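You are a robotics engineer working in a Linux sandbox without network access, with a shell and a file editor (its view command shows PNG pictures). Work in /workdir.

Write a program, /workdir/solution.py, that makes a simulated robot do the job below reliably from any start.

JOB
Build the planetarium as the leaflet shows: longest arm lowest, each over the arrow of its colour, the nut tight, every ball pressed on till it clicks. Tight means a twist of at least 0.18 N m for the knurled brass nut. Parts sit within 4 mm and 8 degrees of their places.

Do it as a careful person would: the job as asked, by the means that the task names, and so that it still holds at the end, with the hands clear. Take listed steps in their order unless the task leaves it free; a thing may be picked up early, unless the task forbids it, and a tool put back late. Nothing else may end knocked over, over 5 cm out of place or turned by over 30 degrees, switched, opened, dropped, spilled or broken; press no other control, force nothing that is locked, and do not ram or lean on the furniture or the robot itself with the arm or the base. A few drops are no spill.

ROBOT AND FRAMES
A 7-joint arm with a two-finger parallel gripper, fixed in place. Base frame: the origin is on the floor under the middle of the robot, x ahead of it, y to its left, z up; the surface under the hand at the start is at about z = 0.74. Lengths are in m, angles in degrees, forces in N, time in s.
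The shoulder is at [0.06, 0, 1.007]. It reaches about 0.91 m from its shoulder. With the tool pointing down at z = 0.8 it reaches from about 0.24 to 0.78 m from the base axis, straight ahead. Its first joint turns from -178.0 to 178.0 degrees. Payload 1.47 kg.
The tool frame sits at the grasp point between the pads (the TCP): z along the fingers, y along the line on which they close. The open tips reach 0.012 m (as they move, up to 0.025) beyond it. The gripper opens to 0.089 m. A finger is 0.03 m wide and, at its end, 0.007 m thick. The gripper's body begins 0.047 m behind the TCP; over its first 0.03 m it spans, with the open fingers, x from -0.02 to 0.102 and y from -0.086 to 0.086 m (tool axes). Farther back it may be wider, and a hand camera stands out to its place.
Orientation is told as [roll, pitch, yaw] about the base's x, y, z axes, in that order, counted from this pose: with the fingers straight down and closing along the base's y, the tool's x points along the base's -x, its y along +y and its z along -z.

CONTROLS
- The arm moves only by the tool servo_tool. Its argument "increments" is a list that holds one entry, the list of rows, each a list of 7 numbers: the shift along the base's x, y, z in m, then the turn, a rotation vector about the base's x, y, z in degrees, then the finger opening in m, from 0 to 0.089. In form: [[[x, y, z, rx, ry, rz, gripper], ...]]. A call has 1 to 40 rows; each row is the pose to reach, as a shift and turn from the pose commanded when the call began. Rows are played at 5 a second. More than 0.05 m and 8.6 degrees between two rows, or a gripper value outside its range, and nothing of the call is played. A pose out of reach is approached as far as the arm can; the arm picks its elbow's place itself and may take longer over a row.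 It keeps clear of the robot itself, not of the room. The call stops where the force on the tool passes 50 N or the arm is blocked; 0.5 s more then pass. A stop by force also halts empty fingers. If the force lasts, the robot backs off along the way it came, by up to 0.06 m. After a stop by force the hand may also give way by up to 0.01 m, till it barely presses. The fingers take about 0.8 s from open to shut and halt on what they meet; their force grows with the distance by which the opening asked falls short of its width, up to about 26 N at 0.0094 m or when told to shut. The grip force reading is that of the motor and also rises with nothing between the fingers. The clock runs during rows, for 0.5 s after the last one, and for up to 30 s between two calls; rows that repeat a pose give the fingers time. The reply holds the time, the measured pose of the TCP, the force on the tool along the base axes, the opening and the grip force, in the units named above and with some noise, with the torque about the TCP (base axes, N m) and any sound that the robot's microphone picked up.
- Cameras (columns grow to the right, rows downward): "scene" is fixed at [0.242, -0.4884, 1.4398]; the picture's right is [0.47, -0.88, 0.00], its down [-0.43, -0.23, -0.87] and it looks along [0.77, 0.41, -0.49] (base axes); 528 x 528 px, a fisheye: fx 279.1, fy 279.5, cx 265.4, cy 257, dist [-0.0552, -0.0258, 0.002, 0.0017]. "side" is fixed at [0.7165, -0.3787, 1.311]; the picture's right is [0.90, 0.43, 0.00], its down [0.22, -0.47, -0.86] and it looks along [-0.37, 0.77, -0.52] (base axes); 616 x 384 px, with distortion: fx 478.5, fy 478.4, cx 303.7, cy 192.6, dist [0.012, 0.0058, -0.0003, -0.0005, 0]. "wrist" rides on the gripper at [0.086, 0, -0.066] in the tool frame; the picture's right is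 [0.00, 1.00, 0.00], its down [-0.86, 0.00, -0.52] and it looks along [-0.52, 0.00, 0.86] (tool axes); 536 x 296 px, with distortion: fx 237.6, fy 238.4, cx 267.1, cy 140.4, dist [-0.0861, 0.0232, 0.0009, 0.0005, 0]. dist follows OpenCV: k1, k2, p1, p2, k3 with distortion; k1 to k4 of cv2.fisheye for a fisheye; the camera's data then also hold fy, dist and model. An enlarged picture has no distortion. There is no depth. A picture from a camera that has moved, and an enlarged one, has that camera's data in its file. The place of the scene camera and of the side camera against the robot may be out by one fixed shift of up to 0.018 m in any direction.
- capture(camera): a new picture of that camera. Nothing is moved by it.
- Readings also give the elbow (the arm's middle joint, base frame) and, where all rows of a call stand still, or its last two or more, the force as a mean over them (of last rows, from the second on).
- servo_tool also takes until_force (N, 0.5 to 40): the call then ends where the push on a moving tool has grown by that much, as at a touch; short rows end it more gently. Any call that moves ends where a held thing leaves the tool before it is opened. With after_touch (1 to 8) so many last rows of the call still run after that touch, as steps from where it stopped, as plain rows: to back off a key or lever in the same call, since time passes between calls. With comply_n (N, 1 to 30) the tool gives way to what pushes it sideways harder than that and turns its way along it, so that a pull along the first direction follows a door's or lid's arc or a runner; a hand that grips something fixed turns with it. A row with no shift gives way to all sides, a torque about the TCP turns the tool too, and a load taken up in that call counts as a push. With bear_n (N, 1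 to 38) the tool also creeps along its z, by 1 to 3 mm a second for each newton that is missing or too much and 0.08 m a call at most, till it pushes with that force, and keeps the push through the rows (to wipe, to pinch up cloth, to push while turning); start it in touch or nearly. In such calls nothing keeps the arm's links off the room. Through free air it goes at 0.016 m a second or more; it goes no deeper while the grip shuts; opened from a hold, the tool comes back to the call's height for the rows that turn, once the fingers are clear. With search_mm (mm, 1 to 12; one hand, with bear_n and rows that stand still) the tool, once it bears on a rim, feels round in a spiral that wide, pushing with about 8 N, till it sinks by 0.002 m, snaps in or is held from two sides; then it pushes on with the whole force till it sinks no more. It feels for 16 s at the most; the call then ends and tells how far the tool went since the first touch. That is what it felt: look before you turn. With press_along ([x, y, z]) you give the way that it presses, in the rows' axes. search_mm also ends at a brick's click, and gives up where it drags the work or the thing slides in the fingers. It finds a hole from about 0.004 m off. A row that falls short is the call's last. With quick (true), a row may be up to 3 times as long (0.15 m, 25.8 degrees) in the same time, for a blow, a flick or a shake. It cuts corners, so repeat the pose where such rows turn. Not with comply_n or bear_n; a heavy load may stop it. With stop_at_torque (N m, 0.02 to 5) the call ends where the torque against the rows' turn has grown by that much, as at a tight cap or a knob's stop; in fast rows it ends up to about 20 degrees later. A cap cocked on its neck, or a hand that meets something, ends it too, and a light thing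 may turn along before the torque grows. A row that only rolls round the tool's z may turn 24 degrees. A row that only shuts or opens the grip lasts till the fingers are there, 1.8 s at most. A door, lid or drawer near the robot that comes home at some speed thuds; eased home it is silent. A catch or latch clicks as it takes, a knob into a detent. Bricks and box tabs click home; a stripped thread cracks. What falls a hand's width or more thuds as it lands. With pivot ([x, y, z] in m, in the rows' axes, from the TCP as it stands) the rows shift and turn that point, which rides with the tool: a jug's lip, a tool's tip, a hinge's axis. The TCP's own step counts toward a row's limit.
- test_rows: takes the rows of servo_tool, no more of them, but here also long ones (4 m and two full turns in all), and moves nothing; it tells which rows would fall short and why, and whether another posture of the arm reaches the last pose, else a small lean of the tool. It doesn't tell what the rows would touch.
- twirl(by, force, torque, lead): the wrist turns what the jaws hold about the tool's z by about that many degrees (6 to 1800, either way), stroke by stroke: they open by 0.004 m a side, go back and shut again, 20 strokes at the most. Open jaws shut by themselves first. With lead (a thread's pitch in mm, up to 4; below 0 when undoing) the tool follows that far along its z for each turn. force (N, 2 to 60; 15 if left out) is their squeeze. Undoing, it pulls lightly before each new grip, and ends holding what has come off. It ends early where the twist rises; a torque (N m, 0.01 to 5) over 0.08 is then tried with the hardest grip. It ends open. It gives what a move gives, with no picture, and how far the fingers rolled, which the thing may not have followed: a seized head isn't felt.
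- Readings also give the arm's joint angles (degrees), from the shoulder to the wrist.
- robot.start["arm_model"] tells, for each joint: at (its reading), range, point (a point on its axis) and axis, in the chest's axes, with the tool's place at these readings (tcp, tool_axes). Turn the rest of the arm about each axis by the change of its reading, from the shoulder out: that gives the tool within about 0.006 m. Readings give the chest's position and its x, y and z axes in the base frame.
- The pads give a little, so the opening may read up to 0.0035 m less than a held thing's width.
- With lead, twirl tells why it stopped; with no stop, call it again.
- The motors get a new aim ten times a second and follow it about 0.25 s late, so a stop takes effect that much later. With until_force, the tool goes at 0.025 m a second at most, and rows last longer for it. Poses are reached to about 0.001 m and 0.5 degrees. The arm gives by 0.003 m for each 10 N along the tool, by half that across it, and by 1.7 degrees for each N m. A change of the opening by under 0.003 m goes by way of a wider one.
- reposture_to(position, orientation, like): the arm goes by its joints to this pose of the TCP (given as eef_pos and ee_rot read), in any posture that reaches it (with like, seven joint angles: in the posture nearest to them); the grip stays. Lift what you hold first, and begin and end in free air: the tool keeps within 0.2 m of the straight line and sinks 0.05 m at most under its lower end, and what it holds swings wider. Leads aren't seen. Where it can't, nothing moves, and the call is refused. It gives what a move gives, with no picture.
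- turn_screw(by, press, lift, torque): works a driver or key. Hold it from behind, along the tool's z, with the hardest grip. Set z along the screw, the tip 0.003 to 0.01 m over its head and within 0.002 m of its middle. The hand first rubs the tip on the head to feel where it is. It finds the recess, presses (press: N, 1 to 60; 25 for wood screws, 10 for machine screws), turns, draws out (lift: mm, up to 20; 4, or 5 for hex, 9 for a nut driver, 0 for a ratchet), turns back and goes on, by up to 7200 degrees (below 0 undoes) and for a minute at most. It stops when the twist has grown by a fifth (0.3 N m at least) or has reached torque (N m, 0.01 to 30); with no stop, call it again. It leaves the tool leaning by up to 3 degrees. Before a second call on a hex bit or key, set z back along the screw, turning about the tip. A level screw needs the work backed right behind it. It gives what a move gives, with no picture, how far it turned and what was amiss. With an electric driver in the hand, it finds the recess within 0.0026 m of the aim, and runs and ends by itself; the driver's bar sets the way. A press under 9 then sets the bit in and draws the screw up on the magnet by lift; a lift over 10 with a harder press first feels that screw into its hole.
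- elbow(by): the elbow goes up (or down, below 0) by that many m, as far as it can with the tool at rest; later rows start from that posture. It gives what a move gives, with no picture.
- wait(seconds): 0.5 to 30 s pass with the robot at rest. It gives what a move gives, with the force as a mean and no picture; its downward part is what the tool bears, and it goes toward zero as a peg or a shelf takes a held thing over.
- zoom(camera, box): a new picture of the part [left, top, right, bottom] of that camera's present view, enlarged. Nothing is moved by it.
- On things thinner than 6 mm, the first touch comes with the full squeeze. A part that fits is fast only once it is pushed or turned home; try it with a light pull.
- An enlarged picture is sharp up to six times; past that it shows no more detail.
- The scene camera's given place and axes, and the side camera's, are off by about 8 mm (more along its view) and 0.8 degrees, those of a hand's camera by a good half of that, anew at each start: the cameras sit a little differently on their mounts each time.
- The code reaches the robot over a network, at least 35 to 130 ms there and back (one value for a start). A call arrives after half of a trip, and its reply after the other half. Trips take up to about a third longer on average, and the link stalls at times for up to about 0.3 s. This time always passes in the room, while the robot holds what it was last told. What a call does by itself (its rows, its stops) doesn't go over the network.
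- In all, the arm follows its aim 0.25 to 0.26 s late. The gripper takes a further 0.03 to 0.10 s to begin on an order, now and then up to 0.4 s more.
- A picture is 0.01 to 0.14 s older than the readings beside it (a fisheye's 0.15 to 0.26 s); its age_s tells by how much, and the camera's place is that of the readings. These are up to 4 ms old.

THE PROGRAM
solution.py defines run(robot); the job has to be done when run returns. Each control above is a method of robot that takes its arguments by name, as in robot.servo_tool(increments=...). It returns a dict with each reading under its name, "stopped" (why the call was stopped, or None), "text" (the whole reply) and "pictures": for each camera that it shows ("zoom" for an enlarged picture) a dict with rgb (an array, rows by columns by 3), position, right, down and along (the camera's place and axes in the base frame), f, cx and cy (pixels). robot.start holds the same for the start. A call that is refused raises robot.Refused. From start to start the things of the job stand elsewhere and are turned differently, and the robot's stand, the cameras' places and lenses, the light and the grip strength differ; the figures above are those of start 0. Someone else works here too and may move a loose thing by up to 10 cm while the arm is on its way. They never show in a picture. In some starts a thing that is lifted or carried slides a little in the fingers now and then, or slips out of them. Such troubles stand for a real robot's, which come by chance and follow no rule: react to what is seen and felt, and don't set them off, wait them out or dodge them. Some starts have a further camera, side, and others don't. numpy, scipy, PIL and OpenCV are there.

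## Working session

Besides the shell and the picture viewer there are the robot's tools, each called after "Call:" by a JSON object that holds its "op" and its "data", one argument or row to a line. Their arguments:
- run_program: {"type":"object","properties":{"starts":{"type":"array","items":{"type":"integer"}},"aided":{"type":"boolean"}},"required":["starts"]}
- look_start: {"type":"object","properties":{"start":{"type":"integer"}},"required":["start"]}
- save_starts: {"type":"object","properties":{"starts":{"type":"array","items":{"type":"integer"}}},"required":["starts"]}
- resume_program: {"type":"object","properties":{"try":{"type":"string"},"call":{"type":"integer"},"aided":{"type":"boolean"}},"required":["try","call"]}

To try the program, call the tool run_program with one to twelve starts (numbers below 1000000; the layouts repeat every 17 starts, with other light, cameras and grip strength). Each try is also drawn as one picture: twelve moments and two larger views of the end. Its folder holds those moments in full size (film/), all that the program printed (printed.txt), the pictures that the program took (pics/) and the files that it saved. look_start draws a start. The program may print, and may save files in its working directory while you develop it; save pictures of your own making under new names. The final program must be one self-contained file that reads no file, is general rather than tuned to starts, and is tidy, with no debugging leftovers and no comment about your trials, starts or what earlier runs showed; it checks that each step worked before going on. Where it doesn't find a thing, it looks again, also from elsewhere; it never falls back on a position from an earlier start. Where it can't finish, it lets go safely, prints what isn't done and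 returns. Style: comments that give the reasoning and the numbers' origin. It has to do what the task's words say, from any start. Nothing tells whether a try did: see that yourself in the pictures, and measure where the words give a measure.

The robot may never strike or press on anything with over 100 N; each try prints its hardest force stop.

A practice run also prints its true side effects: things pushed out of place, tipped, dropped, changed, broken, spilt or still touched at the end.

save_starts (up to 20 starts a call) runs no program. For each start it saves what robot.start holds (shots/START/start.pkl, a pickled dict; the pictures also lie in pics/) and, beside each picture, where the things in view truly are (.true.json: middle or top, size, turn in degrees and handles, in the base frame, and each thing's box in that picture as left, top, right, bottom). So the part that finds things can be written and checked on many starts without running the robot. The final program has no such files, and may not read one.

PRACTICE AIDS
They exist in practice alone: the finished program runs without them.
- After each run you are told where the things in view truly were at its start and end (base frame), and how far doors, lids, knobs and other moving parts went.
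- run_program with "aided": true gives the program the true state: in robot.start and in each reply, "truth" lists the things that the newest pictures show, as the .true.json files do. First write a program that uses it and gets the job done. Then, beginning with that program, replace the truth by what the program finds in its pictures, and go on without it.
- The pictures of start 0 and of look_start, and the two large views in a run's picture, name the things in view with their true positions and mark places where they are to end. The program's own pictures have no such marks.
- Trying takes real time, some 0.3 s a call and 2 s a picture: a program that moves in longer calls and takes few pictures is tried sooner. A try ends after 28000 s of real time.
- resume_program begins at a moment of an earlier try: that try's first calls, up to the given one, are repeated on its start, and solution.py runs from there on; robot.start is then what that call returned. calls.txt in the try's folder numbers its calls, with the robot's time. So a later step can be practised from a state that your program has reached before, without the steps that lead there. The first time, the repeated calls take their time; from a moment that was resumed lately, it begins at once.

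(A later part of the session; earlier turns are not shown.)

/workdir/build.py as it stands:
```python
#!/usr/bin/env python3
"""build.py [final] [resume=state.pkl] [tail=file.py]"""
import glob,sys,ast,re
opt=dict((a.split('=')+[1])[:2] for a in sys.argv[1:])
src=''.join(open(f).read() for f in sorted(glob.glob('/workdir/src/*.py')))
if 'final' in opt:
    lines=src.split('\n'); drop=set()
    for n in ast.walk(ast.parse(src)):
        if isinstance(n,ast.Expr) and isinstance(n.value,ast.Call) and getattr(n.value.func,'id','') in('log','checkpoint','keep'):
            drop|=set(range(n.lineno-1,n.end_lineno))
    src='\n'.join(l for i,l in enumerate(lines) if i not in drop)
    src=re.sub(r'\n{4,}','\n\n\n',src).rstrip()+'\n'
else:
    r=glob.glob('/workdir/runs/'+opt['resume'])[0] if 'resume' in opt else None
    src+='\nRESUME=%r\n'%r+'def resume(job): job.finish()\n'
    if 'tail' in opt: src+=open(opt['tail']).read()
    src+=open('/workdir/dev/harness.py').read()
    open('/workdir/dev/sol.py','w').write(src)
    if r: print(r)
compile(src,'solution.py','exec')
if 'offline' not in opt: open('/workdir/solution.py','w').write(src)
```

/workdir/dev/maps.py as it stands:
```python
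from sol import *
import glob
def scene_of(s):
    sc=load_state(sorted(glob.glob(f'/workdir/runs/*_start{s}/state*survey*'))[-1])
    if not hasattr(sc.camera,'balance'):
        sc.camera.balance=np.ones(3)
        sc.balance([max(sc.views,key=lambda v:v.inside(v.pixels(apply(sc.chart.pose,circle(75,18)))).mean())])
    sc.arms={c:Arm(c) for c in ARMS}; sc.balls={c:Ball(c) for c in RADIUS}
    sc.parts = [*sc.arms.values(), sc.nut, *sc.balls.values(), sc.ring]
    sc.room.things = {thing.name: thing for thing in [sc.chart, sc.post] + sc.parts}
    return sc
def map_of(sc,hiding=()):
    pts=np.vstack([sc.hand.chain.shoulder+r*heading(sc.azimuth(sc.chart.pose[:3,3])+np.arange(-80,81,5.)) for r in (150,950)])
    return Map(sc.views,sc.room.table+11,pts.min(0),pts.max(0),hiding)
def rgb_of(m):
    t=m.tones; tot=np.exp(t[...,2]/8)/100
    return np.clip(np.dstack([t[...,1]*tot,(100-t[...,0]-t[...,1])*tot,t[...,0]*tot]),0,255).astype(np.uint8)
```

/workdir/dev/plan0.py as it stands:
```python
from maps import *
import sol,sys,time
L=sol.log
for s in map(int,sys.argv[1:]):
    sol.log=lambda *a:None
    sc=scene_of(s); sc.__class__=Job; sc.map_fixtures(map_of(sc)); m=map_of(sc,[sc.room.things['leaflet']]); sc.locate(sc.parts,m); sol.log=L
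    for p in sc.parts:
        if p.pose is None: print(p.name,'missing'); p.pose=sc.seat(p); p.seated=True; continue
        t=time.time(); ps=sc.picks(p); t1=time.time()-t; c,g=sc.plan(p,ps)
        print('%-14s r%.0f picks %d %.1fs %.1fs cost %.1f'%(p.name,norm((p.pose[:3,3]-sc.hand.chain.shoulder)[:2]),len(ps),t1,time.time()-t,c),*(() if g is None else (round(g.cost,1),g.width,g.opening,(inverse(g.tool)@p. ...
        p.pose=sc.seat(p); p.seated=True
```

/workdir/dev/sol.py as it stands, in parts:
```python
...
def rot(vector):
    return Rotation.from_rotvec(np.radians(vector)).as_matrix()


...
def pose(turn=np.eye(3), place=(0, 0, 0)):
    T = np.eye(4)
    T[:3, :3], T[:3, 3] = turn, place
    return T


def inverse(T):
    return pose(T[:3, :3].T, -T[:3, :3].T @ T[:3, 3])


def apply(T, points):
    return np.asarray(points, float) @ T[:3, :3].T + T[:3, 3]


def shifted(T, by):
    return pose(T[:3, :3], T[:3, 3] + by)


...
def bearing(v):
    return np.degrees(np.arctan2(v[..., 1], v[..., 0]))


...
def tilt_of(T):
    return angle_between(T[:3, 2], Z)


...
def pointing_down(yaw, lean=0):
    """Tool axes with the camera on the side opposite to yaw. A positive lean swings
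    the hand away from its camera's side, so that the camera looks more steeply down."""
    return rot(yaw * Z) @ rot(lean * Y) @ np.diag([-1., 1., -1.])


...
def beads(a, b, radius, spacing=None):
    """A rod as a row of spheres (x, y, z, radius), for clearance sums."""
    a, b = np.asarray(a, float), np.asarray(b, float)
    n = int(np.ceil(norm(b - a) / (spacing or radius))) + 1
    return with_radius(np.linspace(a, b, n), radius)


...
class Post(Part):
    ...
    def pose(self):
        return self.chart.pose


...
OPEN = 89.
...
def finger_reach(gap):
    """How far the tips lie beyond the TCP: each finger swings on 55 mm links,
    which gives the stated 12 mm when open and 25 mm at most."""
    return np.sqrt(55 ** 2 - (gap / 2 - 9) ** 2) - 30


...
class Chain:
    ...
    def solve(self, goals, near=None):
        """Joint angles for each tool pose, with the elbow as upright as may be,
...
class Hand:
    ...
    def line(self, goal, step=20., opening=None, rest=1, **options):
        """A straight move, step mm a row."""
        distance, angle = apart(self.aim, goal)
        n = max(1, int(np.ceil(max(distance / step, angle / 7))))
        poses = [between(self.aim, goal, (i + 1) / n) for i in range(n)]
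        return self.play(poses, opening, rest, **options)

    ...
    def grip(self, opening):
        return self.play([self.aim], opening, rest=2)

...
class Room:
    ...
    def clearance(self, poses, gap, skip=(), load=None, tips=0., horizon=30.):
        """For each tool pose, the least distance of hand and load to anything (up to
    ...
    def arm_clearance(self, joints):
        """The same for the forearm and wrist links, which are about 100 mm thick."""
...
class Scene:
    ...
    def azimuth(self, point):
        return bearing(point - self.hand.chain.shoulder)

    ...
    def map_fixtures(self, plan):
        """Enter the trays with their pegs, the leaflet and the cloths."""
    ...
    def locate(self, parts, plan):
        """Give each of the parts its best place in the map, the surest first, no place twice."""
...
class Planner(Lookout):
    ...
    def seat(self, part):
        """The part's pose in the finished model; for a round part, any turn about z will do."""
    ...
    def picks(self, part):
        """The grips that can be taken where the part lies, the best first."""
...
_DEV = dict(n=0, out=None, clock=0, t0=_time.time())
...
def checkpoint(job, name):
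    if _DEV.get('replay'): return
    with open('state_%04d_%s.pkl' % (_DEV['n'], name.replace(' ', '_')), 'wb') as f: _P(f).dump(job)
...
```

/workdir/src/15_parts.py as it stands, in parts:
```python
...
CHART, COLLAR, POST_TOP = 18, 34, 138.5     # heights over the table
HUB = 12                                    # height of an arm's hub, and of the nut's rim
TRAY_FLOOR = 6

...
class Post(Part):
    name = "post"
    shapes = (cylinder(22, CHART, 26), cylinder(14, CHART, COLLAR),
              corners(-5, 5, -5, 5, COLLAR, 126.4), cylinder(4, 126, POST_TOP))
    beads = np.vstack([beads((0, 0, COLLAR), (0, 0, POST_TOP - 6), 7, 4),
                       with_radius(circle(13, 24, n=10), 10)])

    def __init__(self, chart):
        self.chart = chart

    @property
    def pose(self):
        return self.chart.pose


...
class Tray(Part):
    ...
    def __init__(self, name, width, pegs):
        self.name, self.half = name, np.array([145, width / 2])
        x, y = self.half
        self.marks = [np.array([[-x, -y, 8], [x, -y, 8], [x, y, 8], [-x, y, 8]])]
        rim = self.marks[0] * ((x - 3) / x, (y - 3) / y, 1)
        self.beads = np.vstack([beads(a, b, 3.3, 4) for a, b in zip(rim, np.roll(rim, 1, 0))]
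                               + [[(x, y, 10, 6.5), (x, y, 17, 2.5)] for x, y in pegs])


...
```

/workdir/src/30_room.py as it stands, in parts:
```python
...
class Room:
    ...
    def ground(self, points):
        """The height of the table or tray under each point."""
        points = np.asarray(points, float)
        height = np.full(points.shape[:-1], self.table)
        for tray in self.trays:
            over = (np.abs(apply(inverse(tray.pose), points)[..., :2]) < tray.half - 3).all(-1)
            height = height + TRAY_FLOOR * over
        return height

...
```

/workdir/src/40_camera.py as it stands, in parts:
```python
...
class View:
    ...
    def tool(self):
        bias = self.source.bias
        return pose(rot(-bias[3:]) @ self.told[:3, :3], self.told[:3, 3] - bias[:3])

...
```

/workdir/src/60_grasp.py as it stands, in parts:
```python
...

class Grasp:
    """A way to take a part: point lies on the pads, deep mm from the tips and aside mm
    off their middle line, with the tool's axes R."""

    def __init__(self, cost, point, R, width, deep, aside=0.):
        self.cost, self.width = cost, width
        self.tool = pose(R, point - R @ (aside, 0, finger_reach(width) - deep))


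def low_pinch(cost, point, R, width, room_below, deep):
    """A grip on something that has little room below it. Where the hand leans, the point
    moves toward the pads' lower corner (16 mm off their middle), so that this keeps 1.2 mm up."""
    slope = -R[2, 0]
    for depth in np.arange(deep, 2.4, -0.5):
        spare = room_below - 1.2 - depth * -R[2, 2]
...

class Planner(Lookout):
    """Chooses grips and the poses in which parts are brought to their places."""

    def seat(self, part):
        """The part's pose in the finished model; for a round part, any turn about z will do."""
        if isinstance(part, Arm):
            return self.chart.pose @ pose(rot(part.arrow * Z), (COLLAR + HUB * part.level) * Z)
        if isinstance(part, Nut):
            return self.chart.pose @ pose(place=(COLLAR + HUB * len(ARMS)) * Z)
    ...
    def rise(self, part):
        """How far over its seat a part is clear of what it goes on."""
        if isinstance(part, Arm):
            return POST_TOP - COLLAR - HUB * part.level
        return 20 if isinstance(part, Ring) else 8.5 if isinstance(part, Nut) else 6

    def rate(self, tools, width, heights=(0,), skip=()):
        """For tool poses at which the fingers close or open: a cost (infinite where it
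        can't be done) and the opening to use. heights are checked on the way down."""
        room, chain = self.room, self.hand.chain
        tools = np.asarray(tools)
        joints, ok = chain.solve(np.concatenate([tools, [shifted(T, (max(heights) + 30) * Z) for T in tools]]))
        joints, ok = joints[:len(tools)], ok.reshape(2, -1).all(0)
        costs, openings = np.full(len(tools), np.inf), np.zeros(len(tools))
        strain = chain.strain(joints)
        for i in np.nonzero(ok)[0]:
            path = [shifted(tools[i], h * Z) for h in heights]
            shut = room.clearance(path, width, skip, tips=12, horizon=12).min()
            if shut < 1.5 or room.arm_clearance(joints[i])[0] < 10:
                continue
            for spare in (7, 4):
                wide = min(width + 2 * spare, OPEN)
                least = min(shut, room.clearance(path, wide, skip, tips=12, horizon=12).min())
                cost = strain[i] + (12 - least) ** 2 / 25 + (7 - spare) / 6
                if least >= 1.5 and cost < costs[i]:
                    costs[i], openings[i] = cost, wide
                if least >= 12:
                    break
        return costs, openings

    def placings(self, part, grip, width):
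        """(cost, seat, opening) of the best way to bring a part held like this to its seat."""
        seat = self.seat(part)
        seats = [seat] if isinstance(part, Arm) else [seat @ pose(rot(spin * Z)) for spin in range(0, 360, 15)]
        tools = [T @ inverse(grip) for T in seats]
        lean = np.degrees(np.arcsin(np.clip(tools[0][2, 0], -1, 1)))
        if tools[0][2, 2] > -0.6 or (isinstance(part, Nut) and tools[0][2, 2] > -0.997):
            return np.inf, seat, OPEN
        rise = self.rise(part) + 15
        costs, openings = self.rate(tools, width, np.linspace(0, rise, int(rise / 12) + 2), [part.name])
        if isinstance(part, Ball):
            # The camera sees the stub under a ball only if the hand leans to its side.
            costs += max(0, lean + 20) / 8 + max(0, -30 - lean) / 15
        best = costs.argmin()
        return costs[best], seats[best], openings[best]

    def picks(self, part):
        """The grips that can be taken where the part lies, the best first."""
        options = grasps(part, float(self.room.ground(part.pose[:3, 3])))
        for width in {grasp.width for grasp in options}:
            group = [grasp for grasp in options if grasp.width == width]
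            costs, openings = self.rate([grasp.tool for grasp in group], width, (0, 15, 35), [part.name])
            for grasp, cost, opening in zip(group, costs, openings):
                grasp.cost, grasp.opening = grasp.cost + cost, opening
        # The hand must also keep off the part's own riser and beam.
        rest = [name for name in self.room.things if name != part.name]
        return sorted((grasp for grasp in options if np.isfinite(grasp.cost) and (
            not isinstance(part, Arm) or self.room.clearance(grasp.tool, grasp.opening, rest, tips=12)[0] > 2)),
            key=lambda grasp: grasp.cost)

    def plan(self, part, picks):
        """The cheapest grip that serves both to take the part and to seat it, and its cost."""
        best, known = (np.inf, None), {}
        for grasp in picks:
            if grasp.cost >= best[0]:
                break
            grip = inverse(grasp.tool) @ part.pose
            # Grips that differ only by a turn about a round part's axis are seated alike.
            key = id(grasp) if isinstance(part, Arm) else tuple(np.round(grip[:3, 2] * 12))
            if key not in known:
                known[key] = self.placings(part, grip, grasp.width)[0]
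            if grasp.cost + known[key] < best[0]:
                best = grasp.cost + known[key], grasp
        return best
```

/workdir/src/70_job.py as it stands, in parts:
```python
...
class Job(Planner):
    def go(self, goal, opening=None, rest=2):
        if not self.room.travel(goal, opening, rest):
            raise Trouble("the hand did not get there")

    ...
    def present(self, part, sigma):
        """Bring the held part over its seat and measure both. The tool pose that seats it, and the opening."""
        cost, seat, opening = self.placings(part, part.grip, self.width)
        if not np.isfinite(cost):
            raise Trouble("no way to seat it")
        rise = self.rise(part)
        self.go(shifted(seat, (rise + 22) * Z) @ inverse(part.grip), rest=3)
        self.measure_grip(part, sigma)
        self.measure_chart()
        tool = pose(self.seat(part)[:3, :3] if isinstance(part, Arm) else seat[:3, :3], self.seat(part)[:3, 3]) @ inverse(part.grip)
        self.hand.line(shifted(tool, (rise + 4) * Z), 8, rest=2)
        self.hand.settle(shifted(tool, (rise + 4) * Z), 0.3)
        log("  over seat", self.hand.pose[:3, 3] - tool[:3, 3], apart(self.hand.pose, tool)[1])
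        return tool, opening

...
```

```bash
cd /workdir/dev && cat > plan1.py <<'E'
from maps import *
import sol,sys,time
sol.log=lambda *a:None
sc=scene_of(19); sc.__class__=Job; sc.map_fixtures(map_of(sc)); m=map_of(sc,[sc.room.things['leaflet']]); sc.locate(sc.parts,m)
import pickle
del sc.views
sol._DEV['replay']=False; checkpoint(sc,'dbg19')
p=sc.arms['blue']; print(p.pose[:3,3],bearing(p.pose[:3,0]),sc.azimuth(p.pose[:3,3]),bearing(sc.seat(p)[:3,0]),sc.azimuth(sc.chart.pose[:3,3]))
def who(T,gap,skip=()):
    return sorted((round(float(sc.room.clearance(T,gap,[n for n in sc.room.things if n!=k],tips=12)[0]),1),k) for k in sc.room.things if k not in skip)[:3]
for g in sc.picks(p)[:6]:
    G=inverse(g.tool)@p.pose; T=sc.seat(p)@inverse(G); q,ok=sc.hand.chain.solve(T)
    print(round(g.cost,1),G[:3,3],ok,q,who(T,24,[p.name]),sc.room.arm_clearance(q))
for p in sc.parts:
    if p.name!='brown planet': p.pose=sc.seat(p); p.seated=True
p=sc.balls['brown']
g=sc.picks(p)[0];G=inverse(g.tool)@p.pose;print(G)
for spin in range(0,360,30):
    T=sc.seat(p)@pose(rot(spin*Z))@inverse(G); q,ok=sc.hand.chain.solve(T); print(spin,ok,who(T,24,[p.name]),sc.room.arm_clearance(q))
E
python3 plan1.py
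```

```text
[579.94 113.66 740.54] -0.7510897744632625 12.328114395128464 -44.732028290097816 -1.0637098651034917
1.6 [50.   -0.   26.35] [ True] [[  -4.31   37.59    0.     92.22    0.01   50.18 -139.6 ]] [(0.7, 'post'), (16.4, 'star chart'), (30.0, 'blue planet')] [104.54]
1.7 [ 0.   -0.   26.27] [ True] [[  -1.06   31.13    0.    103.1     0.01   45.76 -116.35]] [(-20.4, 'post'), (16.3, 'star chart'), (30.0, 'blue planet')] [113.3]
1.8 [43.   -0.   26.35] [ True] [[  -3.88   36.62    0.     93.87    0.01   49.5  -139.16]] [(-0.0, 'post'), (16.4, 'star chart'), (30.0, 'blue planet')] [105.06]
1.8 [57.   -0.   26.35] [ True] [[  -4.74   38.58    0.     90.54    0.01   50.88 -140.02]] [(-1.2, 'post'), (16.4, 'star chart'), (30.0, 'blue planet')] [104.26]
1.8 [37.   -0.   26.35] [ True] [[  -3.51   35.81    0.     95.24    0.01   48.94 -138.79]] [(-2.2, 'post'), (16.4, 'star chart'), (30.0, 'blue planet')] [105.7]
1.9 [31.   -0.   26.35] [ True] [[  -3.13   35.02    0.     96.58    0.01   48.39 -138.41]] [(-2.2, 'post'), (16.4, 'star chart'), (30.0, 'blue planet')] [106.52]
[[-0.75 -0.43 -0.5   5.88]
 [-0.5   0.87  0.    0.  ]
 [ 0.43  0.25 -0.87 21.49]
 [ 0.    0.    0.    1.  ]]
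0 [ True] [(1.4, 'sun'), (8.5, 'brown arm'), (8.6, 'nut')] [170.63]
30 [ True] [(-3.4, 'sun'), (-0.0, 'yellow planet'), (0.3, 'ring')] [161.03]
60 [ True] [(-13.1, 'sun'), (7.1, 'nut'), (8.5, 'brown arm')] [160.31]
90 [ True] [(-22.4, 'sun'), (5.5, 'nut'), (8.5, 'brown arm')] [159.54]
120 [ True] [(-20.8, 'sun'), (8.5, 'brown arm'), (10.5, 'nut')] [150.88]
150 [ True] [(-9.7, 'sun'), (-0.2, 'orange planet'), (8.5, 'brown arm')] [147.47]
180 [ True] [(-20.7, 'sun'), (8.5, 'brown arm'), (10.6, 'nut')] [150.89]
210 [ True] [(-22.6, 'sun'), (5.5, 'nut'), (7.9, 'teal planet')] [159.57]
240 [ True] [(-13.3, 'sun'), (7.1, 'nut'), (8.5, 'brown arm')] [170.32]
270 [ True] [(-3.5, 'sun'), (8.3, 'nut'), (8.5, 'brown arm')] [180.29]
300 [ True] [(1.2, 'sun'), (8.4, 'nut'), (8.5, 'brown arm')] [178.9]
330 [ True] [(8.2, 'sun'), (8.5, 'brown arm'), (15.3, 'nut')] [173.46]
```

```bash
cd /workdir && python3 - <<'E'
p='src/15_parts.py'; s=open(p).read()
s=s.replace('''beads((0, 0, COLLAR), (0, 0, POST_TOP - 6), 7, 4),
''','''beads((0, 0, COLLAR), (0, 0, 123), 7, 4), beads((0, 0, 128), (0, 0, POST_TOP - 3), 4),
''')
s=s.replace('''        rim = self.marks[0] * ((x - 3) / x, (y - 3) / y, 1)
        self.beads = np.vstack([beads(a, b, 3.3, 4) for a, b in zip(rim, np.roll(rim, 1, 0))]
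                               + [[(x, y, 10, 6.5), (x, y, 17, 2.5)] for x, y in pegs])
''','''        self.beads = np.reshape([[(x, y, 8, 6.5), (x, y, 17, 2.5)] for x, y in pegs], (-1, 4))
''')
s=s.replace("TRAY_FLOOR = 6","TRAY_FLOOR, TRAY_RIM = 6, 8.5")
open(p,'w').write(s)
p='src/30_room.py'; s=open(p).read()
s=s.replace('''            over = (np.abs(apply(inverse(tray.pose), points)[..., :2]) < tray.half - 3).all(-1)
            height = height + TRAY_FLOOR * over
''','''            inward = (tray.half - np.abs(apply(inverse(tray.pose), points)[..., :2])).min(-1)
            height = height + np.where(inward > 7, TRAY_FLOOR, TRAY_RIM) * (inward > -1.5)
''')
open(p,'w').write(s)
p='src/60_grasp.py'; s=open(p).read()
a=s.index('class Grasp'); b=s.index('class Planner')
s=s[:a]+'''class Grasp:
    """A tool pose that takes a part where it is so wide, and what speaks against it."""

    def __init__(self, cost, tool, width):
        self.cost, self.tool, self.width, self.opening = cost, tool, width, OPEN


def approach(tool, rise, back):
    """Poses on the way out from a tool pose: straight up, then back along the fingers."""
    path = [shifted(tool, h * Z) for h in np.linspace(0, rise, int(rise / 14) + 2)]
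    return path + [shifted(path[-1], -d * tool[:3, 2]) for d in (back / 2, back) if back]


'''+s[b:]
s=s.replace('''    def rate(self, tools, width, heights=(0,), skip=()):
        """For tool poses at which the fingers close or open: a cost (infinite where it
        can't be done) and the opening to use. heights are checked on the way down."""
        room, chain = self.room, self.hand.chain
        tools = np.asarray(tools)
        joints, ok = chain.solve(np.concatenate([tools, [shifted(T, (max(heights) + 30) * Z) for T in tools]]))
''','''    def pinch(self, cost, point, R, width, deep, asides=(0, 5, -5, 10, -10)):
        """Grips with the tool's axes R that have the point on the pads: deep mm from their
        tips, or less (down to 2.5) where the tips would come within 1.2 mm of the ground,
        and so many mm aside from their middle line. The best two are given."""
        reach = finger_reach(width)
        tips = np.array([(x, side * (width / 2 + y), 0) for x in np.linspace(-16, 16, 5)
                         for y in (0, 5, 10, 14) for side in (-1, 1)])
        found = []
        for aside in asides:
            points = point + (tips + (-aside, 0, deep)) @ R.T
            lack = max(0, (self.room.ground(points) + 1.2 - points[:, 2]).max()) / -R[2, 2]
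            if deep - lack >= 2.5:
                found.append(Grasp(cost + abs(aside) / 10 + lack / deep,
                                   pose(R, point - R @ (aside, 0, reach - deep + lack)), width))
        return sorted(found, key=lambda grasp: grasp.cost)[:2]

    def grasps(self, part):
        """The ways to take a part as it lies."""
        T, found = part.pose, []
        yaws = np.arange(0, 360, 15)
        if isinstance(part, Arm):
            along = bearing(T[:3, 0])
            # The beam's flat sides square the arm in the hand. With the camera over the hub,
            # 47 mm from it is where the post passes between the hand's body and the camera.
            for r in (47, 55, 39, 31, 70, 96):
                for flip, lean in ((0, 0), (0, 10), (0, -10), (0, 20), (0, -20), (180, 0), (180, 15), (180, -15)):
                    if r < part.length - 4:
                        found += self.pinch(abs(r - 47) / 20 + abs(lean) / 12 + flip / 120, apply(T, (r, 0, 6)),
                                            pointing_down(along + flip, lean), 10, 5, (0, 10, -10) if lean else (0,))[:1]
            for turn in (0, 20, -20, 180, 160, -160, 40, -40, 140, -140):
                for lean in (0, 15, -15, 30, -30, 40, -40):
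                    found += self.pinch(1.2 + abs(lean) / 12 + abs(np.sin(np.radians(turn))) + (abs(turn) > 90) / 2,
                                        apply(T, (0, 0, 8)), pointing_down(along + turn, lean), 28, 6.5)
        elif isinstance(part, Ball):
            stub = -T[:3, 2]
            if 10 < tilt_of(T) < 170:
                yaws = bearing(stub) + np.array([0, 8, -8, 180, 172, 188])
            for yaw in yaws:
                for lean in range(-40, 41, 10):
                    R = pointing_down(yaw, lean)
                    found += self.pinch(abs(lean) / 80 + 3 * abs(stub @ R[:, 1]), T[:3, 3], R,
                                        2 * part.radius, min(0.5 * part.radius + 3, 10))
        else:
            radius, height = part.top
            for yaw in yaws:
                for lean in (0, 15, -15, 30, -30, 40, -40):
                    found += self.pinch(abs(lean) / 12, apply(T, 0.6 * height * Z), pointing_down(yaw, lean),
                                        2 * radius, 6, (0, 5, -5, 10, -10) if lean else (0,))
        return found

    def rate(self, tools, width, rise, back, skip):
        """For tool poses at which the fingers close or open: a cost (infinite where it
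        can't be done, there or on the approach) and the opening to use."""
        room, chain = self.room, self.hand.chain
        paths = [approach(tool, rise, back) for tool in tools]
        joints, ok = chain.solve([path[0] for path in paths] + [shifted(path[-1], 15 * Z) for path in paths])
''')
s=s.replace('''            path = [shifted(tools[i], h * Z) for h in heights]
''','''            path = paths[i]
''')
s=s.replace('''        rise = self.rise(part) + 15
        costs, openings = self.rate(tools, width, np.linspace(0, rise, int(rise / 12) + 2), [part.name])
''','''        costs, openings = self.rate(tools, width, self.rise(part) + 4, 24, [part.name])
''')
s=s.replace("options = grasps(part, float(self.room.ground(part.pose[:3, 3])))","options = self.grasps(part)")
s=s.replace("width, (0, 15, 35), [part.name])","width, 27, 0, [part.name])")
s=s.replace("tuple(np.round(grip[:3, 2] * 12))","(*np.round(grip[:3, 2] * 12), round(grip[0, 3] / 4))")
open(p,'w').write(s)
p='src/70_job.py'; s=open(p).read()
s=s.replace('''        self.go(shifted(seat, (rise + 22) * Z) @ inverse(part.grip), rest=3)
''','''        self.go(approach(seat @ inverse(part.grip), rise + 4, 24)[-1], rest=3)
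''')
open(p,'w').write(s)
E
python3 build.py offline; cd dev; rm state_*; python3 plan0.py 17 > /tmp/a.txt 2>&1 & python3 plan0.py 19 > /tmp/b.txt 2>&1; wait; cat /tmp/a.txt /tmp/b.txt
```

```text
blue arm       r741 picks 31 0.7s 0.9s cost 2.5 2.1 10 24.0 [35.25  0.   35.27] lean 10
teal arm       r384 picks 102 1.1s 1.1s cost 0.1 0.1 10 24.0 [47.   -0.   26.48] lean 0
yellow arm     r640 picks 81 1.4s 1.5s cost 0.0 0.0 10 24.0 [47.01 -0.01 25.85] lean 0
orange arm     r505 picks 42 1.3s 2.6s cost 5.2 2.0 28 42.0 [ 0.    0.   26.27] lean 0
red arm        r741 picks 29 0.9s 1.7s cost 4.7 4.7 10 24.0 [56.22 -0.   11.14] lean -20
green arm      r705 picks 65 1.2s 1.2s cost 0.2 0.2 10 24.0 [47.   -0.   25.84] lean 0
white arm      r572 picks 34 0.4s 1.1s cost 3.7 1.5 28 42.0 [ 0.   -0.   28.45] lean 0
brown arm      r703 picks 51 0.9s 1.5s cost 2.8 2.1 10 24.0 [29.48 -0.   33.52] lean 10
nut            r688 picks 50 0.6s 0.9s cost 2.7 0.0 30 44.0 [-0.   -0.   25.87] lean 0
sun            r488 picks 373 3.1s 3.9s cost 0.3 0.3 48 62.0 [ 0.    0.   12.92] lean -20
orange planet  r521 picks 232 3.6s 5.0s cost 0.7 0.7 38 52.0 [ 0.    0.   19.05] lean -20
yellow planet  r727 picks 169 2.5s 3.6s cost 0.3 0.3 32 46.0 [ 0.    0.   14.55] lean -20
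teal planet    r703 picks 203 2.9s 4.5s cost 0.6 0.4 26 40.0 [-0.   -0.   17.02] lean -20
blue planet    r560 picks 155 3.3s 6.8s cost 1.0 0.7 25.0 39.0 [ 0.   0.  17.4] lean -20
green planet   r574 picks 57 1.4s 3.8s cost 1.6 0.8 22 36.0 [ 5.    0.   16.85] lean -20
white planet   r386 picks 105 1.1s 6.4s cost 2.3 1.7 21.0 35.0 [-0.   0.  21.9] lean -30
red planet     r353 picks 65 0.6s 8.7s cost 2.7 1.0 18 32.0 [ 5.   -0.   19.01] lean -20
brown planet   r668 picks 66 2.4s 5.2s cost 2.8 0.8 16 30.0 [ 0.    0.   22.01] lean -20
moon           r422 picks 145 1.7s 5.1s cost 4.9 1.4 13.0 27.0 [10.    0.   19.94] lean -20
ring           r579 picks 263 2.4s 2.7s cost 0.2 0.0 56 70.0 [-0.   -0.   18.01] lean 0
blue arm       r532 picks 97 2.0s 3.2s cost 3.9 1.6 10 18.0 [47.   -0.   25.87] lean 0
teal arm       r491 picks 105 1.7s 1.8s cost 0.0 0.0 10 24.0 [47.    0.01 25.83] lean 0
yellow arm     r733 picks 24 0.6s 1.6s cost 8.7 5.8 28 42.0 [-14.    -0.    27.78] lean 30
orange arm     r447 picks 97 1.6s 1.9s cost 1.4 0.0 10 24.0 [47.   -0.   25.88] lean 0
red arm        r754 picks 29 0.6s 1.4s cost 5.5 3.4 28 42.0 [ 7.07  0.   28.86] lean -15
green arm      r724 picks 37 0.7s 0.7s cost 0.2 0.2 10 24.0 [47.    0.   26.76] lean 0
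white arm      r681 picks 79 1.1s 1.1s cost 0.1 0.1 10 24.0 [47.    0.   26.43] lean 0
brown arm      r597 picks 77 1.2s 2.2s cost 2.9 2.9 10 24.0 [41.57  0.   21.63] lean -10
nut            r800 picks 17 0.8s 0.8s cost inf
sun            r707 picks 185 3.1s 4.3s cost 0.3 0.3 48 62.0 [ 0.    0.   12.92] lean -20
orange planet  r592 picks 370 4.2s 5.2s cost 0.3 0.3 38 52.0 [-0.    0.   14.08] lean -20
yellow planet  r495 picks 309 5.1s 5.9s cost 0.3 0.3 32 46.0 [ 0.   -0.   14.55] lean -20
teal planet    r362 picks 350 3.3s 5.2s cost 0.6 0.5 26 40.0 [ 0.    0.   17.32] lean -20
blue planet    r470 picks 358 4.0s 5.2s cost 0.7 0.3 25.0 39.0 [ 0.    0.   16.37] lean -20
green planet   r519 picks 27 2.4s 2.8s cost 1.4 1.0 22 36.0 [ 0.    0.   21.91] lean -30
white planet   r773 picks 71 1.4s 2.9s cost 1.4 0.6 21.0 35.0 [ 0.    0.   19.84] lean -20
red planet     r590 picks 284 3.7s 8.1s cost 2.2 0.8 18 32.0 [ 0.    0.   20.95] lean -20
brown planet   r466 picks 49 2.0s 3.4s cost 3.9 1.7 16 30.0 [ 0.   0.  22.2] lean -20
moon           r852 picks 0 0.8s 0.8s cost inf
ring           r654 picks 215 2.2s 2.5s cost 0.2 0.0 56 70.0 [-0.    0.   18.01] lean 0
```

```bash
cd /workdir && python3 build.py
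```

```text
(no output)
```

Call:
{"op": "run_program", "data": {
  "starts": [17,18,23]
}}

```text
start 17: the program ran to its end; ended at 232 s after 179 calls; force stops 0; side effects: pl jupiter arm is still touched; picture: runs/013_start17/film.png
truly, at the start (base frame, m): star chart base middle [0.371, 0.442, 0.809], turned -45.0 degrees; blue planet arm middle [0.373, 0.644, 0.793], turned -45.0 degrees; teal planet arm middle [0.243, 0.335, 0.787], turned -27.0 degrees; yellow planet arm middle [0.184, 0.633, 0.787], turned 161.0 degrees; flat planet ring middle [0.611, 0.179, 0.758], turned -45.0 degrees; orange planet arm middle [0.253, 0.516, 0.775], turned 64.0 degrees; red planet arm middle [-0.013, 0.776, 0.769], turned 91.0 degrees; green planet arm middle [0.056, 0.681, 0.771], turned -150.0 degrees; white planet arm middle [0.013, 0.551, 0.763], turned -48.0 degrees; brown planet arm middle [-0.126, 0.667, 0.751], turned -28.0 degrees; blue planet middle [0.559, 0.254, 0.76], turned -45.0 degrees; teal planet middle [0.74, 0.177, 0.754], turned -107.0 degrees; yellow planet middle [0.735, 0.268, 0.757], turned -165.0 degrees; orange planet middle [0.466, 0.323, 0.76], turned 9.0 degrees; red planet middle [0.385, 0.139, 0.75], turned -20.0 degrees; green planet middle [0.51, 0.355, 0.752], turned -102.0 degrees
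truly, at the end (base frame, m): star chart base middle [0.371, 0.442, 0.809], turned -45.0 degrees; blue planet arm middle [0.441, 0.443, 0.825], turned 0.0 degrees; teal planet arm middle [0.327, 0.487, 0.831], turned 135.0 degrees; yellow planet arm middle [0.371, 0.386, 0.838], turned -90.0 degrees; flat planet ring middle [0.611, 0.179, 0.758], turned -45.0 degrees; orange planet arm middle [0.405, 0.475, 0.869], turned 45.0 degrees; red planet arm middle [-0.013, 0.776, 0.769], turned 91.0 degrees; green planet arm middle [0.056, 0.681, 0.771], turned -150.0 degrees; white planet arm middle [0.013, 0.551, 0.763], turned -48.0 degrees; brown planet arm middle [-0.126, 0.667, 0.751], turned -28.0 degrees; blue planet middle [0.559, 0.254, 0.76], turned -45.0 degrees; teal planet middle [0.74, 0.177, 0.754], turned -107.0 degrees; yellow planet middle [0.735, 0.268, 0.757], turned -165.0 degrees; orange planet middle [0.466, 0.323, 0.76], turned 9.0 degrees; red planet middle [0.385, 0.139, 0.75], turned -20.0 degrees; green planet middle [0.51, 0.355, 0.752], turned -102.0 degrees
Traceback (most recent call last):
  File "solution.py", line 1663, in run
    else: _plain_run(p)
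          ~~~~~~~~~~^^^
  File "solution.py", line 1572, in run
    job.finish()
    ~~~~~~~~~~^^
  File "solution.py", line 1561, in finish
    self.thread(arm)
    ~~~~~~~~~~~^^^^^
  File "solution.py", line 1537, in thread
    raise Trouble("it stuck on the post")
<run_path>.Trouble: it stuck on the post

start 18: the program ran to its end; ended at 443 s after 307 calls; force stops 0; side effects: none; picture: runs/013_start18/film.png
truly, at the start (base frame, m): star chart base middle [0.408, 0.289, 0.809], turned 150.0 degrees; blue planet arm middle [0.241, 0.47, 0.799], turned 135.0 degrees; teal planet arm middle [0.199, 0.417, 0.793], turned 135.0 degrees; yellow planet arm middle [0.299, 0.525, 0.787], turned -26.0 degrees; flat planet ring middle [0.717, 0.073, 0.758], turned -45.0 degrees; orange planet arm middle [0.501, 0.489, 0.775], turned -67.0 degrees; red planet arm middle [0.112, 0.726, 0.769], turned -109.0 degrees; green planet arm middle [0.24, 0.644, 0.771], turned -45.0 degrees; white planet arm middle [0.083, 0.498, 0.763], turned -45.0 degrees; brown planet arm middle [0.414, 0.664, 0.751], turned 16.0 degrees; blue planet middle [0.636, 0.083, 0.76], turned 55.0 degrees; teal planet middle [0.532, 0.135, 0.76], turned -107.0 degrees; yellow planet middle [0.576, -0.063, 0.757], turned 11.0 degrees; orange planet middle [0.809, 0.045, 0.76], turned -88.0 degrees; red planet middle [0.681, 0.141, 0.756], turned -130.0 degrees; green planet middle [0.767, 0.0, 0.752], turned -49.0 degrees
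truly, at the end (base frame, m): star chart base middle [0.408, 0.289, 0.809], turned 150.0 degrees; blue planet arm middle [0.342, 0.271, 0.827], turned -165.0 degrees; teal planet arm middle [0.46, 0.258, 0.833], turned -30.0 degrees; yellow planet arm middle [0.394, 0.34, 0.839], turned 105.0 degrees; flat planet ring middle [0.717, 0.073, 0.758], turned -45.0 degrees; orange planet arm middle [0.385, 0.249, 0.845], turned -120.0 degrees; red planet arm middle [0.445, 0.299, 0.851], turned 15.0 degrees; green planet arm middle [0.376, 0.296, 0.859], turned 150.0 degrees; white planet arm middle [0.414, 0.266, 0.863], turned -75.0 degrees; brown planet arm middle [0.415, 0.302, 0.869], turned 60.0 degrees; blue planet middle [0.636, 0.083, 0.76], turned 55.0 degrees; teal planet middle [0.532, 0.135, 0.76], turned -107.0 degrees; yellow planet middle [0.576, -0.063, 0.757], turned 11.0 degrees; orange planet middle [0.809, 0.045, 0.76], turned -88.0 degrees; red planet middle [0.681, 0.141, 0.756], turned -130.0 degrees; green planet middle [0.767, 0.0, 0.752], turned -49.0 degrees
Traceback (most recent call last):
  File "solution.py", line 1663, in run
    else: _plain_run(p)
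          ~~~~~~~~~~^^^
  File "solution.py", line 1572, in run
    job.finish()
    ~~~~~~~~~~^^
  File "solution.py", line 1563, in finish
    self.fetch(self.nut)
    ~~~~~~~~~~^^^^^^^^^^
  File "solution.py", line 1514, in fetch
    raise Trouble("no grip")
<run_path>.Trouble: no grip

start 23: the program ran to its end; ended at 169 s after 130 calls; force stops 0; side effects: pl uranus arm is still touched; picture: runs/013_start23/film.png
truly, at the start (base frame, m): star chart base middle [0.421, 0.302, 0.809], turned 46.0 degrees; blue planet arm middle [0.277, 0.527, 0.799], turned 153.0 degrees; teal planet arm middle [0.234, 0.452, 0.793], turned 135.0 degrees; yellow planet arm middle [0.531, 0.534, 0.781], turned -73.0 degrees; flat planet ring middle [0.752, 0.109, 0.758], turned -45.0 degrees; orange planet arm middle [0.273, 0.663, 0.781], turned 113.0 degrees; red planet arm middle [0.415, 0.689, 0.769], turned -50.0 degrees; green planet arm middle [0.071, 0.647, 0.765], turned 57.0 degrees; white planet arm middle [0.119, 0.533, 0.763], turned -45.0 degrees; brown planet arm middle [0.181, 0.752, 0.751], turned 111.0 degrees; blue planet middle [0.663, 0.073, 0.76], turned -16.0 degrees; teal planet middle [0.593, 0.07, 0.76], turned -12.0 degrees; yellow planet middle [0.569, -0.007, 0.757], turned 64.0 degrees; orange planet middle [0.81, 0.25, 0.76], turned 113.0 degrees; red planet middle [0.651, 0.293, 0.75], turned 29.0 degrees; green planet middle [0.471, 0.075, 0.752], turned -94.0 degrees
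truly, at the end (base frame, m): star chart base middle [0.421, 0.302, 0.809], turned 46.0 degrees; blue planet arm middle [0.42, 0.374, 0.823], turned 91.0 degrees; teal planet arm middle [0.38, 0.258, 0.913], turned -133.0 degrees; yellow planet arm middle [0.531, 0.534, 0.781], turned -73.0 degrees; flat planet ring middle [0.752, 0.109, 0.758], turned -45.0 degrees; orange planet arm middle [0.273, 0.663, 0.781], turned 113.0 degrees; red planet arm middle [0.415, 0.689, 0.769], turned -50.0 degrees; green planet arm middle [0.071, 0.647, 0.765], turned 57.0 degrees; white planet arm middle [0.119, 0.533, 0.763], turned -45.0 degrees; brown planet arm middle [0.181, 0.752, 0.751], turned 111.0 degrees; blue planet middle [0.663, 0.073, 0.76], turned -16.0 degrees; teal planet middle [0.593, 0.07, 0.76], turned -12.0 degrees; yellow planet middle [0.569, -0.007, 0.757], turned 64.0 degrees; orange planet middle [0.81, 0.25, 0.76], turned 113.0 degrees; red planet middle [0.651, 0.293, 0.75], turned 29.0 degrees; green planet middle [0.471, 0.075, 0.752], turned -94.0 degrees
Traceback (most recent call last):
  File "solution.py", line 1663, in run
    else: _plain_run(p)
          ~~~~~~~~~~^^^
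  File "solution.py", line 1572, in run
    job.finish()
    ~~~~~~~~~~^^
  File "solution.py", line 1561, in finish
    self.thread(arm)
    ~~~~~~~~~~~^^^^^
  File "solution.py", line 1537, in thread
    raise Trouble("it stuck on the post")
<run_path>.Trouble: it stuck on the post
```

```bash
cd /workdir; grep -v "cand\|reposture\|found" runs/013_start18/out.txt | cut -c1-190 | head -90; for s in 17 23; do echo; grep -v "cand\|reposture\|found" runs/013_start$s/out.txt | cut -c1-190 | grep -B12 Traceback; done
```

```text
[39 49s] calibrated 0.99 [407.58 288.76 740.19] 149.59 [-1.27 -3.72 -4.7 ]
[85 83s] peg tray 0.88
[85 83s] [643.28  99.08 740.19] 44.98 0.89
[85 83s] plain tray 0.88
[85 83s] [228.1  518.16 740.19] 44.93 0.76
[85 83s] leaflet 0.78
[85 83s] [653.12 460.22 740.19] -48.86 [-0.    0.   -0.86] 0.47
[89 110s] confirm blue arm 0.95 [289.72 421.54 746.84] [ 0.12  0.26 -0.11] [ 0.06 -0.13  0.21]
[89 110s] plan blue arm 2.32 0.0 10 24.0 [47.   -0.01 25.83] [-0.08 -0.03  0.  ]
[92 121s] confirm blue arm 0.98 [289.82 421.44 746.38] [ 0.1  -0.1  -0.46] [ 0.08 -0.15 -0.06]
[95 126s]   lower [ 0.52 -1.5   0.44] [ 0.04 -0.03  0.14]
[98 129s]   at grasp [ 0.62  0.7  -1.06] [ 0.4 -0.3 -0.1]
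[99 130s]   shut 10.0 [-0.13  0.01  0.04]
[103 136s] grip blue arm 0.96 [47.22  0.35 26.04] [0.23 0.42 1.15] [0.15 0.52 0.13] 10.0
[104 136s] chart 1.0 [407.71 288.77 740.19] [ 0.13  0.01 -0.01] [0.   0.   0.04]
[111 144s]   over seat [ -0.28  -0.63 108.15] 0.21
[112 149s]   <servo_tool> stopped in row 25: the force on the tool changed by as much as was asked; the commanded pose now lies on the row's line, as far along as the tool got
[112 149s]   lower [-0.08  0.37  0.85] [ 0.96 -1.01  2.65]
[118 156s] confirm teal arm 0.91 [241.52 373.63 745.62] [ 0.14  0.35 -0.32] [-0.11  0.1   0.03]
[118 156s] plan teal arm 0.16 0.16 10 24.0 [47.    0.03 26.63] [ 0.24 -0.04 -0.  ]
[121 161s] confirm teal arm 0.92 [241.42 373.46 744.73] [-0.1  -0.18 -0.89] [-0.09  0.14 -0.03]
[123 165s]   lower [-0.5   0.41  0.21] [-0.24  0.18  0.21]
[126 168s]   at grasp [-0.4  -0.39 -0.09] [ 0.  -0.8 -0.2]
[127 170s]   shut 10.1 [0.02 0.09 0.05]
[132 181s] grip teal arm 0.93 [46.99  0.45 26.16] [ 0.68  0.35 -0.19] [0.61 2.53 0.06] 10.1
[133 181s] chart 1.0 [407.46 288.83 740.19] [-0.25  0.06  0.  ] [-0.   -0.   -0.01]
[140 189s]   over seat [-0.1   0.59 95.87] 0.37
[141 194s]   lower [0.5  0.29 1.27] [ 1.7  -0.61  1.82]
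[147 202s] confirm yellow arm 0.97 [250.56 549.   746.84] [ 0.03 -0.04 -0.07] [ 0.03 -0.02  0.1 ]
[147 202s] plan yellow arm 0.0 0.0 10 24.0 [47.    0.01 25.86] [0.05 0.01 0.  ]
[150 206s] confirm yellow arm 0.98 [250.44 548.89 745.63] [-0.13 -0.12 -1.21] [0.02 0.   0.05]
[152 210s]   lower [-0.14 -1.01  0.02] [-0.3  -0.14 -0.12]
[153 211s]   at grasp [-0.14 -0.01  0.22] [-0.5 -1.  -0.2]
[154 213s]   shut 9.8 [-0.03  0.12 -0.16]
[159 224s] grip yellow arm 0.97 [46.9   0.33 26.02] [ 0.07  0.32 -0.04] [-0.2   0.74 -0.03] 9.8
[160 224s] chart 1.0 [407.77 288.66 740.19] [ 0.31 -0.17 -0.  ] [ 0.   -0.   -0.04]
[167 232s]   over seat [ 0.07  0.16 84.28] 0.21
[168 237s]   lower [-0.13 -0.14  0.98] [-0.24 -0.05  1.24]
[174 244s] confirm orange arm 0.87 [482.78 531.29 739.19] [-0.42  0.22 -0.89] [0.01 0.2  0.17]
[174 244s] plan orange arm 0.26 0.26 10 24.0 [47.01 -0.02 27.06] [-0.17 -0.09  0.  ]
[177 250s] confirm orange arm 0.89 [482.95 531.31 740.04] [0.17 0.02 0.85] [ 0.    0.08 -0.02]
[179 254s]   lower [ 0.2  -0.21 -0.27] [-0.07  0.16 -0.1 ]
[179 254s]   at grasp [ 0.2  -0.21 -0.27] [-0.07  0.16 -0.1 ]
[180 256s]   shut 9.8 [-0.13 -0.28  0.07]
[184 262s] grip orange arm 0.95 [47.18  0.3  27.81] [-0.02  0.35  0.89] [0.4  2.5  0.03] 9.8
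[185 262s] chart 0.99 [407.93 289.04 740.18] [ 0.16  0.38 -0.  ] [-0.    0.   -0.01]
[192 271s]   over seat [-0.05 -0.44 72.64] 0.23
[193 275s]   <servo_tool> stopped in row 17: the force on the tool changed by as much as was asked; the commanded pose now lies on the row's line, as far along as the tool got
[193 275s]   lower [-0.35 -0.64  1.14] [-0.62 -3.1   1.8 ]
[199 284s] confirm red arm 0.99 [124.59 762.27 740.05] [ 0.04 -0.37  0.67] [0.01 0.01 0.05]
[199 284s] plan red arm 0.86 0.43 10 24.0 [47.  -0.  26.2] [-0.04  0.01 -0.  ]
[202 288s] confirm red arm 0.96 [124.77 762.27 739.19] [ 0.18  0.   -0.85] [ 0.02 -0.01 -0.08]
[204 292s]   lower [0.2  0.79 0.02] [0.21 0.1  0.36]
[205 293s]   at grasp [-0.4   0.29  0.12] [-0.1 -0.1 -0.2]
[206 294s]   shut 10.0 [ 0.07 -0.32  0.04]
[211 304s] grip red arm 0.95 [46.62  0.35 26.23] [-0.15  0.35  0.02] [0.12 1.38 0.2 ] 10.0
[212 304s] chart 1.0 [407.41 288.54 740.18] [-0.53 -0.5  -0.  ] [-0.   -0.    0.11]
[219 312s]   over seat [ 0.48  0.18 60.77] 0.41
[220 316s]   <servo_tool> stopped in row 15: the force on the tool changed by as much as was asked; the commanded pose now lies on the row's line, as far along as the tool got
[220 316s]   lower [0.48 0.38 0.77] [-0.09  2.63  1.22]
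[226 325s] confirm green arm 0.97 [210.98 659.38 745.71] [ 0.13  0.21 -1.16] [ 0.01 -0.02  0.17]
[226 325s] plan green arm 0.14 0.14 10 24.0 [47.    0.01 26.54] [ 0.06 -0.04 -0.  ]
[229 329s] confirm green arm 0.97 [211.02 659.25 745.57] [ 0.04 -0.13 -0.14] [0.01 0.02 0.04]
[232 334s]   lower [-0.22  0.84  0.51] [ 0.12 -0.12  0.41]
[233 335s]   at grasp [ 0.28 -0.16  0.01] [-0.5  0.5 -0.4]
[234 336s]   shut 9.9 [-0.06  0.16  0.1 ]
[239 346s] grip green arm 0.95 [46.91  0.39 27.29] [-0.23  0.38  0.58] [0.11 0.18 0.12] 9.9
[240 346s] chart 0.98 [408.01 288.86 740.17] [ 0.6   0.32 -0.  ] [ 0.   -0.   -0.02]
[242 349s]   over seat [ 0.12  0.14 48.42] 0.23
[243 352s]   lower [-0.68 -0.16  0.82] [0.   0.28 0.05]
[250 362s] confirm white arm 0.78 [ 66.64 514.73 744.81] [ 0.18  0.13 -1.56] [-0.04  0.09  0.27]
[250 362s] plan white arm 0.55 0.55 10 24.0 [47.   -0.01 27.44] [-0.09 -0.05  0.  ]
[253 366s] confirm white arm 0.84 [ 66.79 514.94 746.08] [0.15 0.21 1.27] [ 0.01  0.05 -0.12]
[255 370s]   lower [ 0.51 -0.33  0.32] [-0.02 -0.2   0.24]
[257 372s]   at grasp [ 0.31 -0.03  0.22] [-0.2  0.6  0.2]
[258 374s]   shut 10.0 [-0.03 -0.06  0.36]
[263 382s] grip white arm 1.0 [47.46  0.32 28.16] [0.1  0.35 0.51] [-0.09  0.23 -0.16] 10.0
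[264 382s] chart 0.99 [407.56 289.   740.17] [-0.45  0.15 -0.  ] [ 0.   -0.   -0.06]
[271 390s]   over seat [-0.28 -0.1  36.64] 0.23
[272 393s]   <servo_tool> stopped in row 10: the force on the tool changed by as much as was asked; the commanded pose now lies on the row's line, as far along as the tool got
[272 393s]   lower [0.42 0.1  0.84] [ 0.32 -0.04  2.09]
[279 403s] confirm brown arm 0.85 [399.07 658.97 739.73] [ 0.48 -0.45 -0.27] [-0.03  0.01  0.54]
[279 403s] plan brown arm 5.62 5.62 10 24.0 [-41.5    0.    19.75] [  23.52   -0.03 -178.45]
[282 408s] confirm brown arm 0.82 [399.05 658.96 739.55] [-0.02 -0.01 -0.18] [-0.02 -0.03 -0.01]
[285 413s]   lower [-0.32  0.18  0.52] [ 0.01  0.54 -0.36]
[285 413s]   at grasp [-0.32  0.18  0.52] [ 0.01  0.54 -0.36]
[286 414s]   shut 9.8 [ 0.03 -0.15 -0.18]
[291 423s] grip brown arm 0.97 [-41.54   0.06  21.34] [-0.16  0.05  1.01] [ 0.07  4.57 -0.  ] 9.8
[292 423s] chart 1.0 [407.6  289.   740.17] [ 0.04 -0.    0.  ] [-0.    0.    0.02]
[299 431s]   over seat [-0.09 -0.18 25.22] 0.22

[150 195s]   lower [ 0.01 -0.12  0.97] [ 1.09 -0.7   2.93]
[156 201s] confirm orange arm 0.97 [232.8  474.58 740.4 ] [ 0.36 -0.04 -0.29] [-0.06  0.01 -0.18]
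[156 201s] plan orange arm 5.18 2.04 28 42.0 [-0.01  0.   26.27] [ -0.08   0.01 160.  ]
[159 206s] confirm orange arm 0.98 [232.89 474.53 740.16] [ 0.09 -0.05 -0.24] [-0.05 -0.02  0.02]
[162 211s]   lower [-0.58  0.53 -0.03] [-0.29 -0.42 -0.14]
[165 214s]   at grasp [0.52 0.23 0.07] [ 0.5 -0.2  0.7]
[166 216s]   shut 27.8 [-0.08  0.18  0.25]
[170 221s] grip orange arm 0.9 [-1.72  0.26 28.1 ] [-1.41  0.25  1.76] [-0.54  0.78 -0.58] 27.8
[171 221s] chart 1.0 [371.31 441.99 740.04] [0.06 0.03 0.  ] [-0.    0.    0.03]
[178 229s]   over seat [-0.36 -0.06 72.69] 0.32
[179 232s]   <servo_tool> stopped in row 12: the force on the tool changed by as much as was asked; the commanded pose now lies on the row's line, as far along as the tool got
[179 232s]   lower [-0.36 -1.36 25.09] [-0.5 -0.9  0. ]
[179 232s] Traceback (most recent call last):

[102 133s]   lower [0.04 0.19 0.77] [ 0.29 -0.17  1.72]
[108 140s] confirm teal arm 0.91 [277.15 408.89 745.94] [ 0.26  0.4  -0.5 ] [ 0.01 -0.01 -0.1 ]
[108 140s] plan teal arm 0.19 0.19 10 24.0 [47.    0.01 26.77] [ 0.1  -0.02 -0.  ]
[111 144s] confirm teal arm 0.93 [277.09 408.86 745.52] [-0.06 -0.03 -0.42] [ 0.03 -0.01 -0.02]
[116 151s]   lower [ 0.03  0.4  -0.1 ] [ 0.16 -0.2  -0.29]
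[116 151s]   at grasp [ 0.03  0.4  -0.1 ] [ 0.16 -0.2  -0.29]
[117 152s]   shut 9.8 [-0.06  0.07 -0.08]
[121 159s] grip teal arm 0.94 [47.38 -0.05 26.6 ] [ 0.24 -0.05 -0.06] [0.03 0.39 0.33] 9.8
[122 159s] chart 1.0 [420.82 301.82 740.63] [ 0.05  0.26 -0.02] [-0. -0.  0.]
[129 167s]   over seat [ 0.68 -0.33 96.52] 0.3
[130 168s]   <servo_tool> stopped in row 6: the force on the tool changed by as much as was asked; the commanded pose now lies on the row's line, as far along as the tool got
[130 168s]   lower [ 0.58  0.17 80.92] [-0.5 -0.4  0.6]
[130 168s] Traceback (most recent call last):
```

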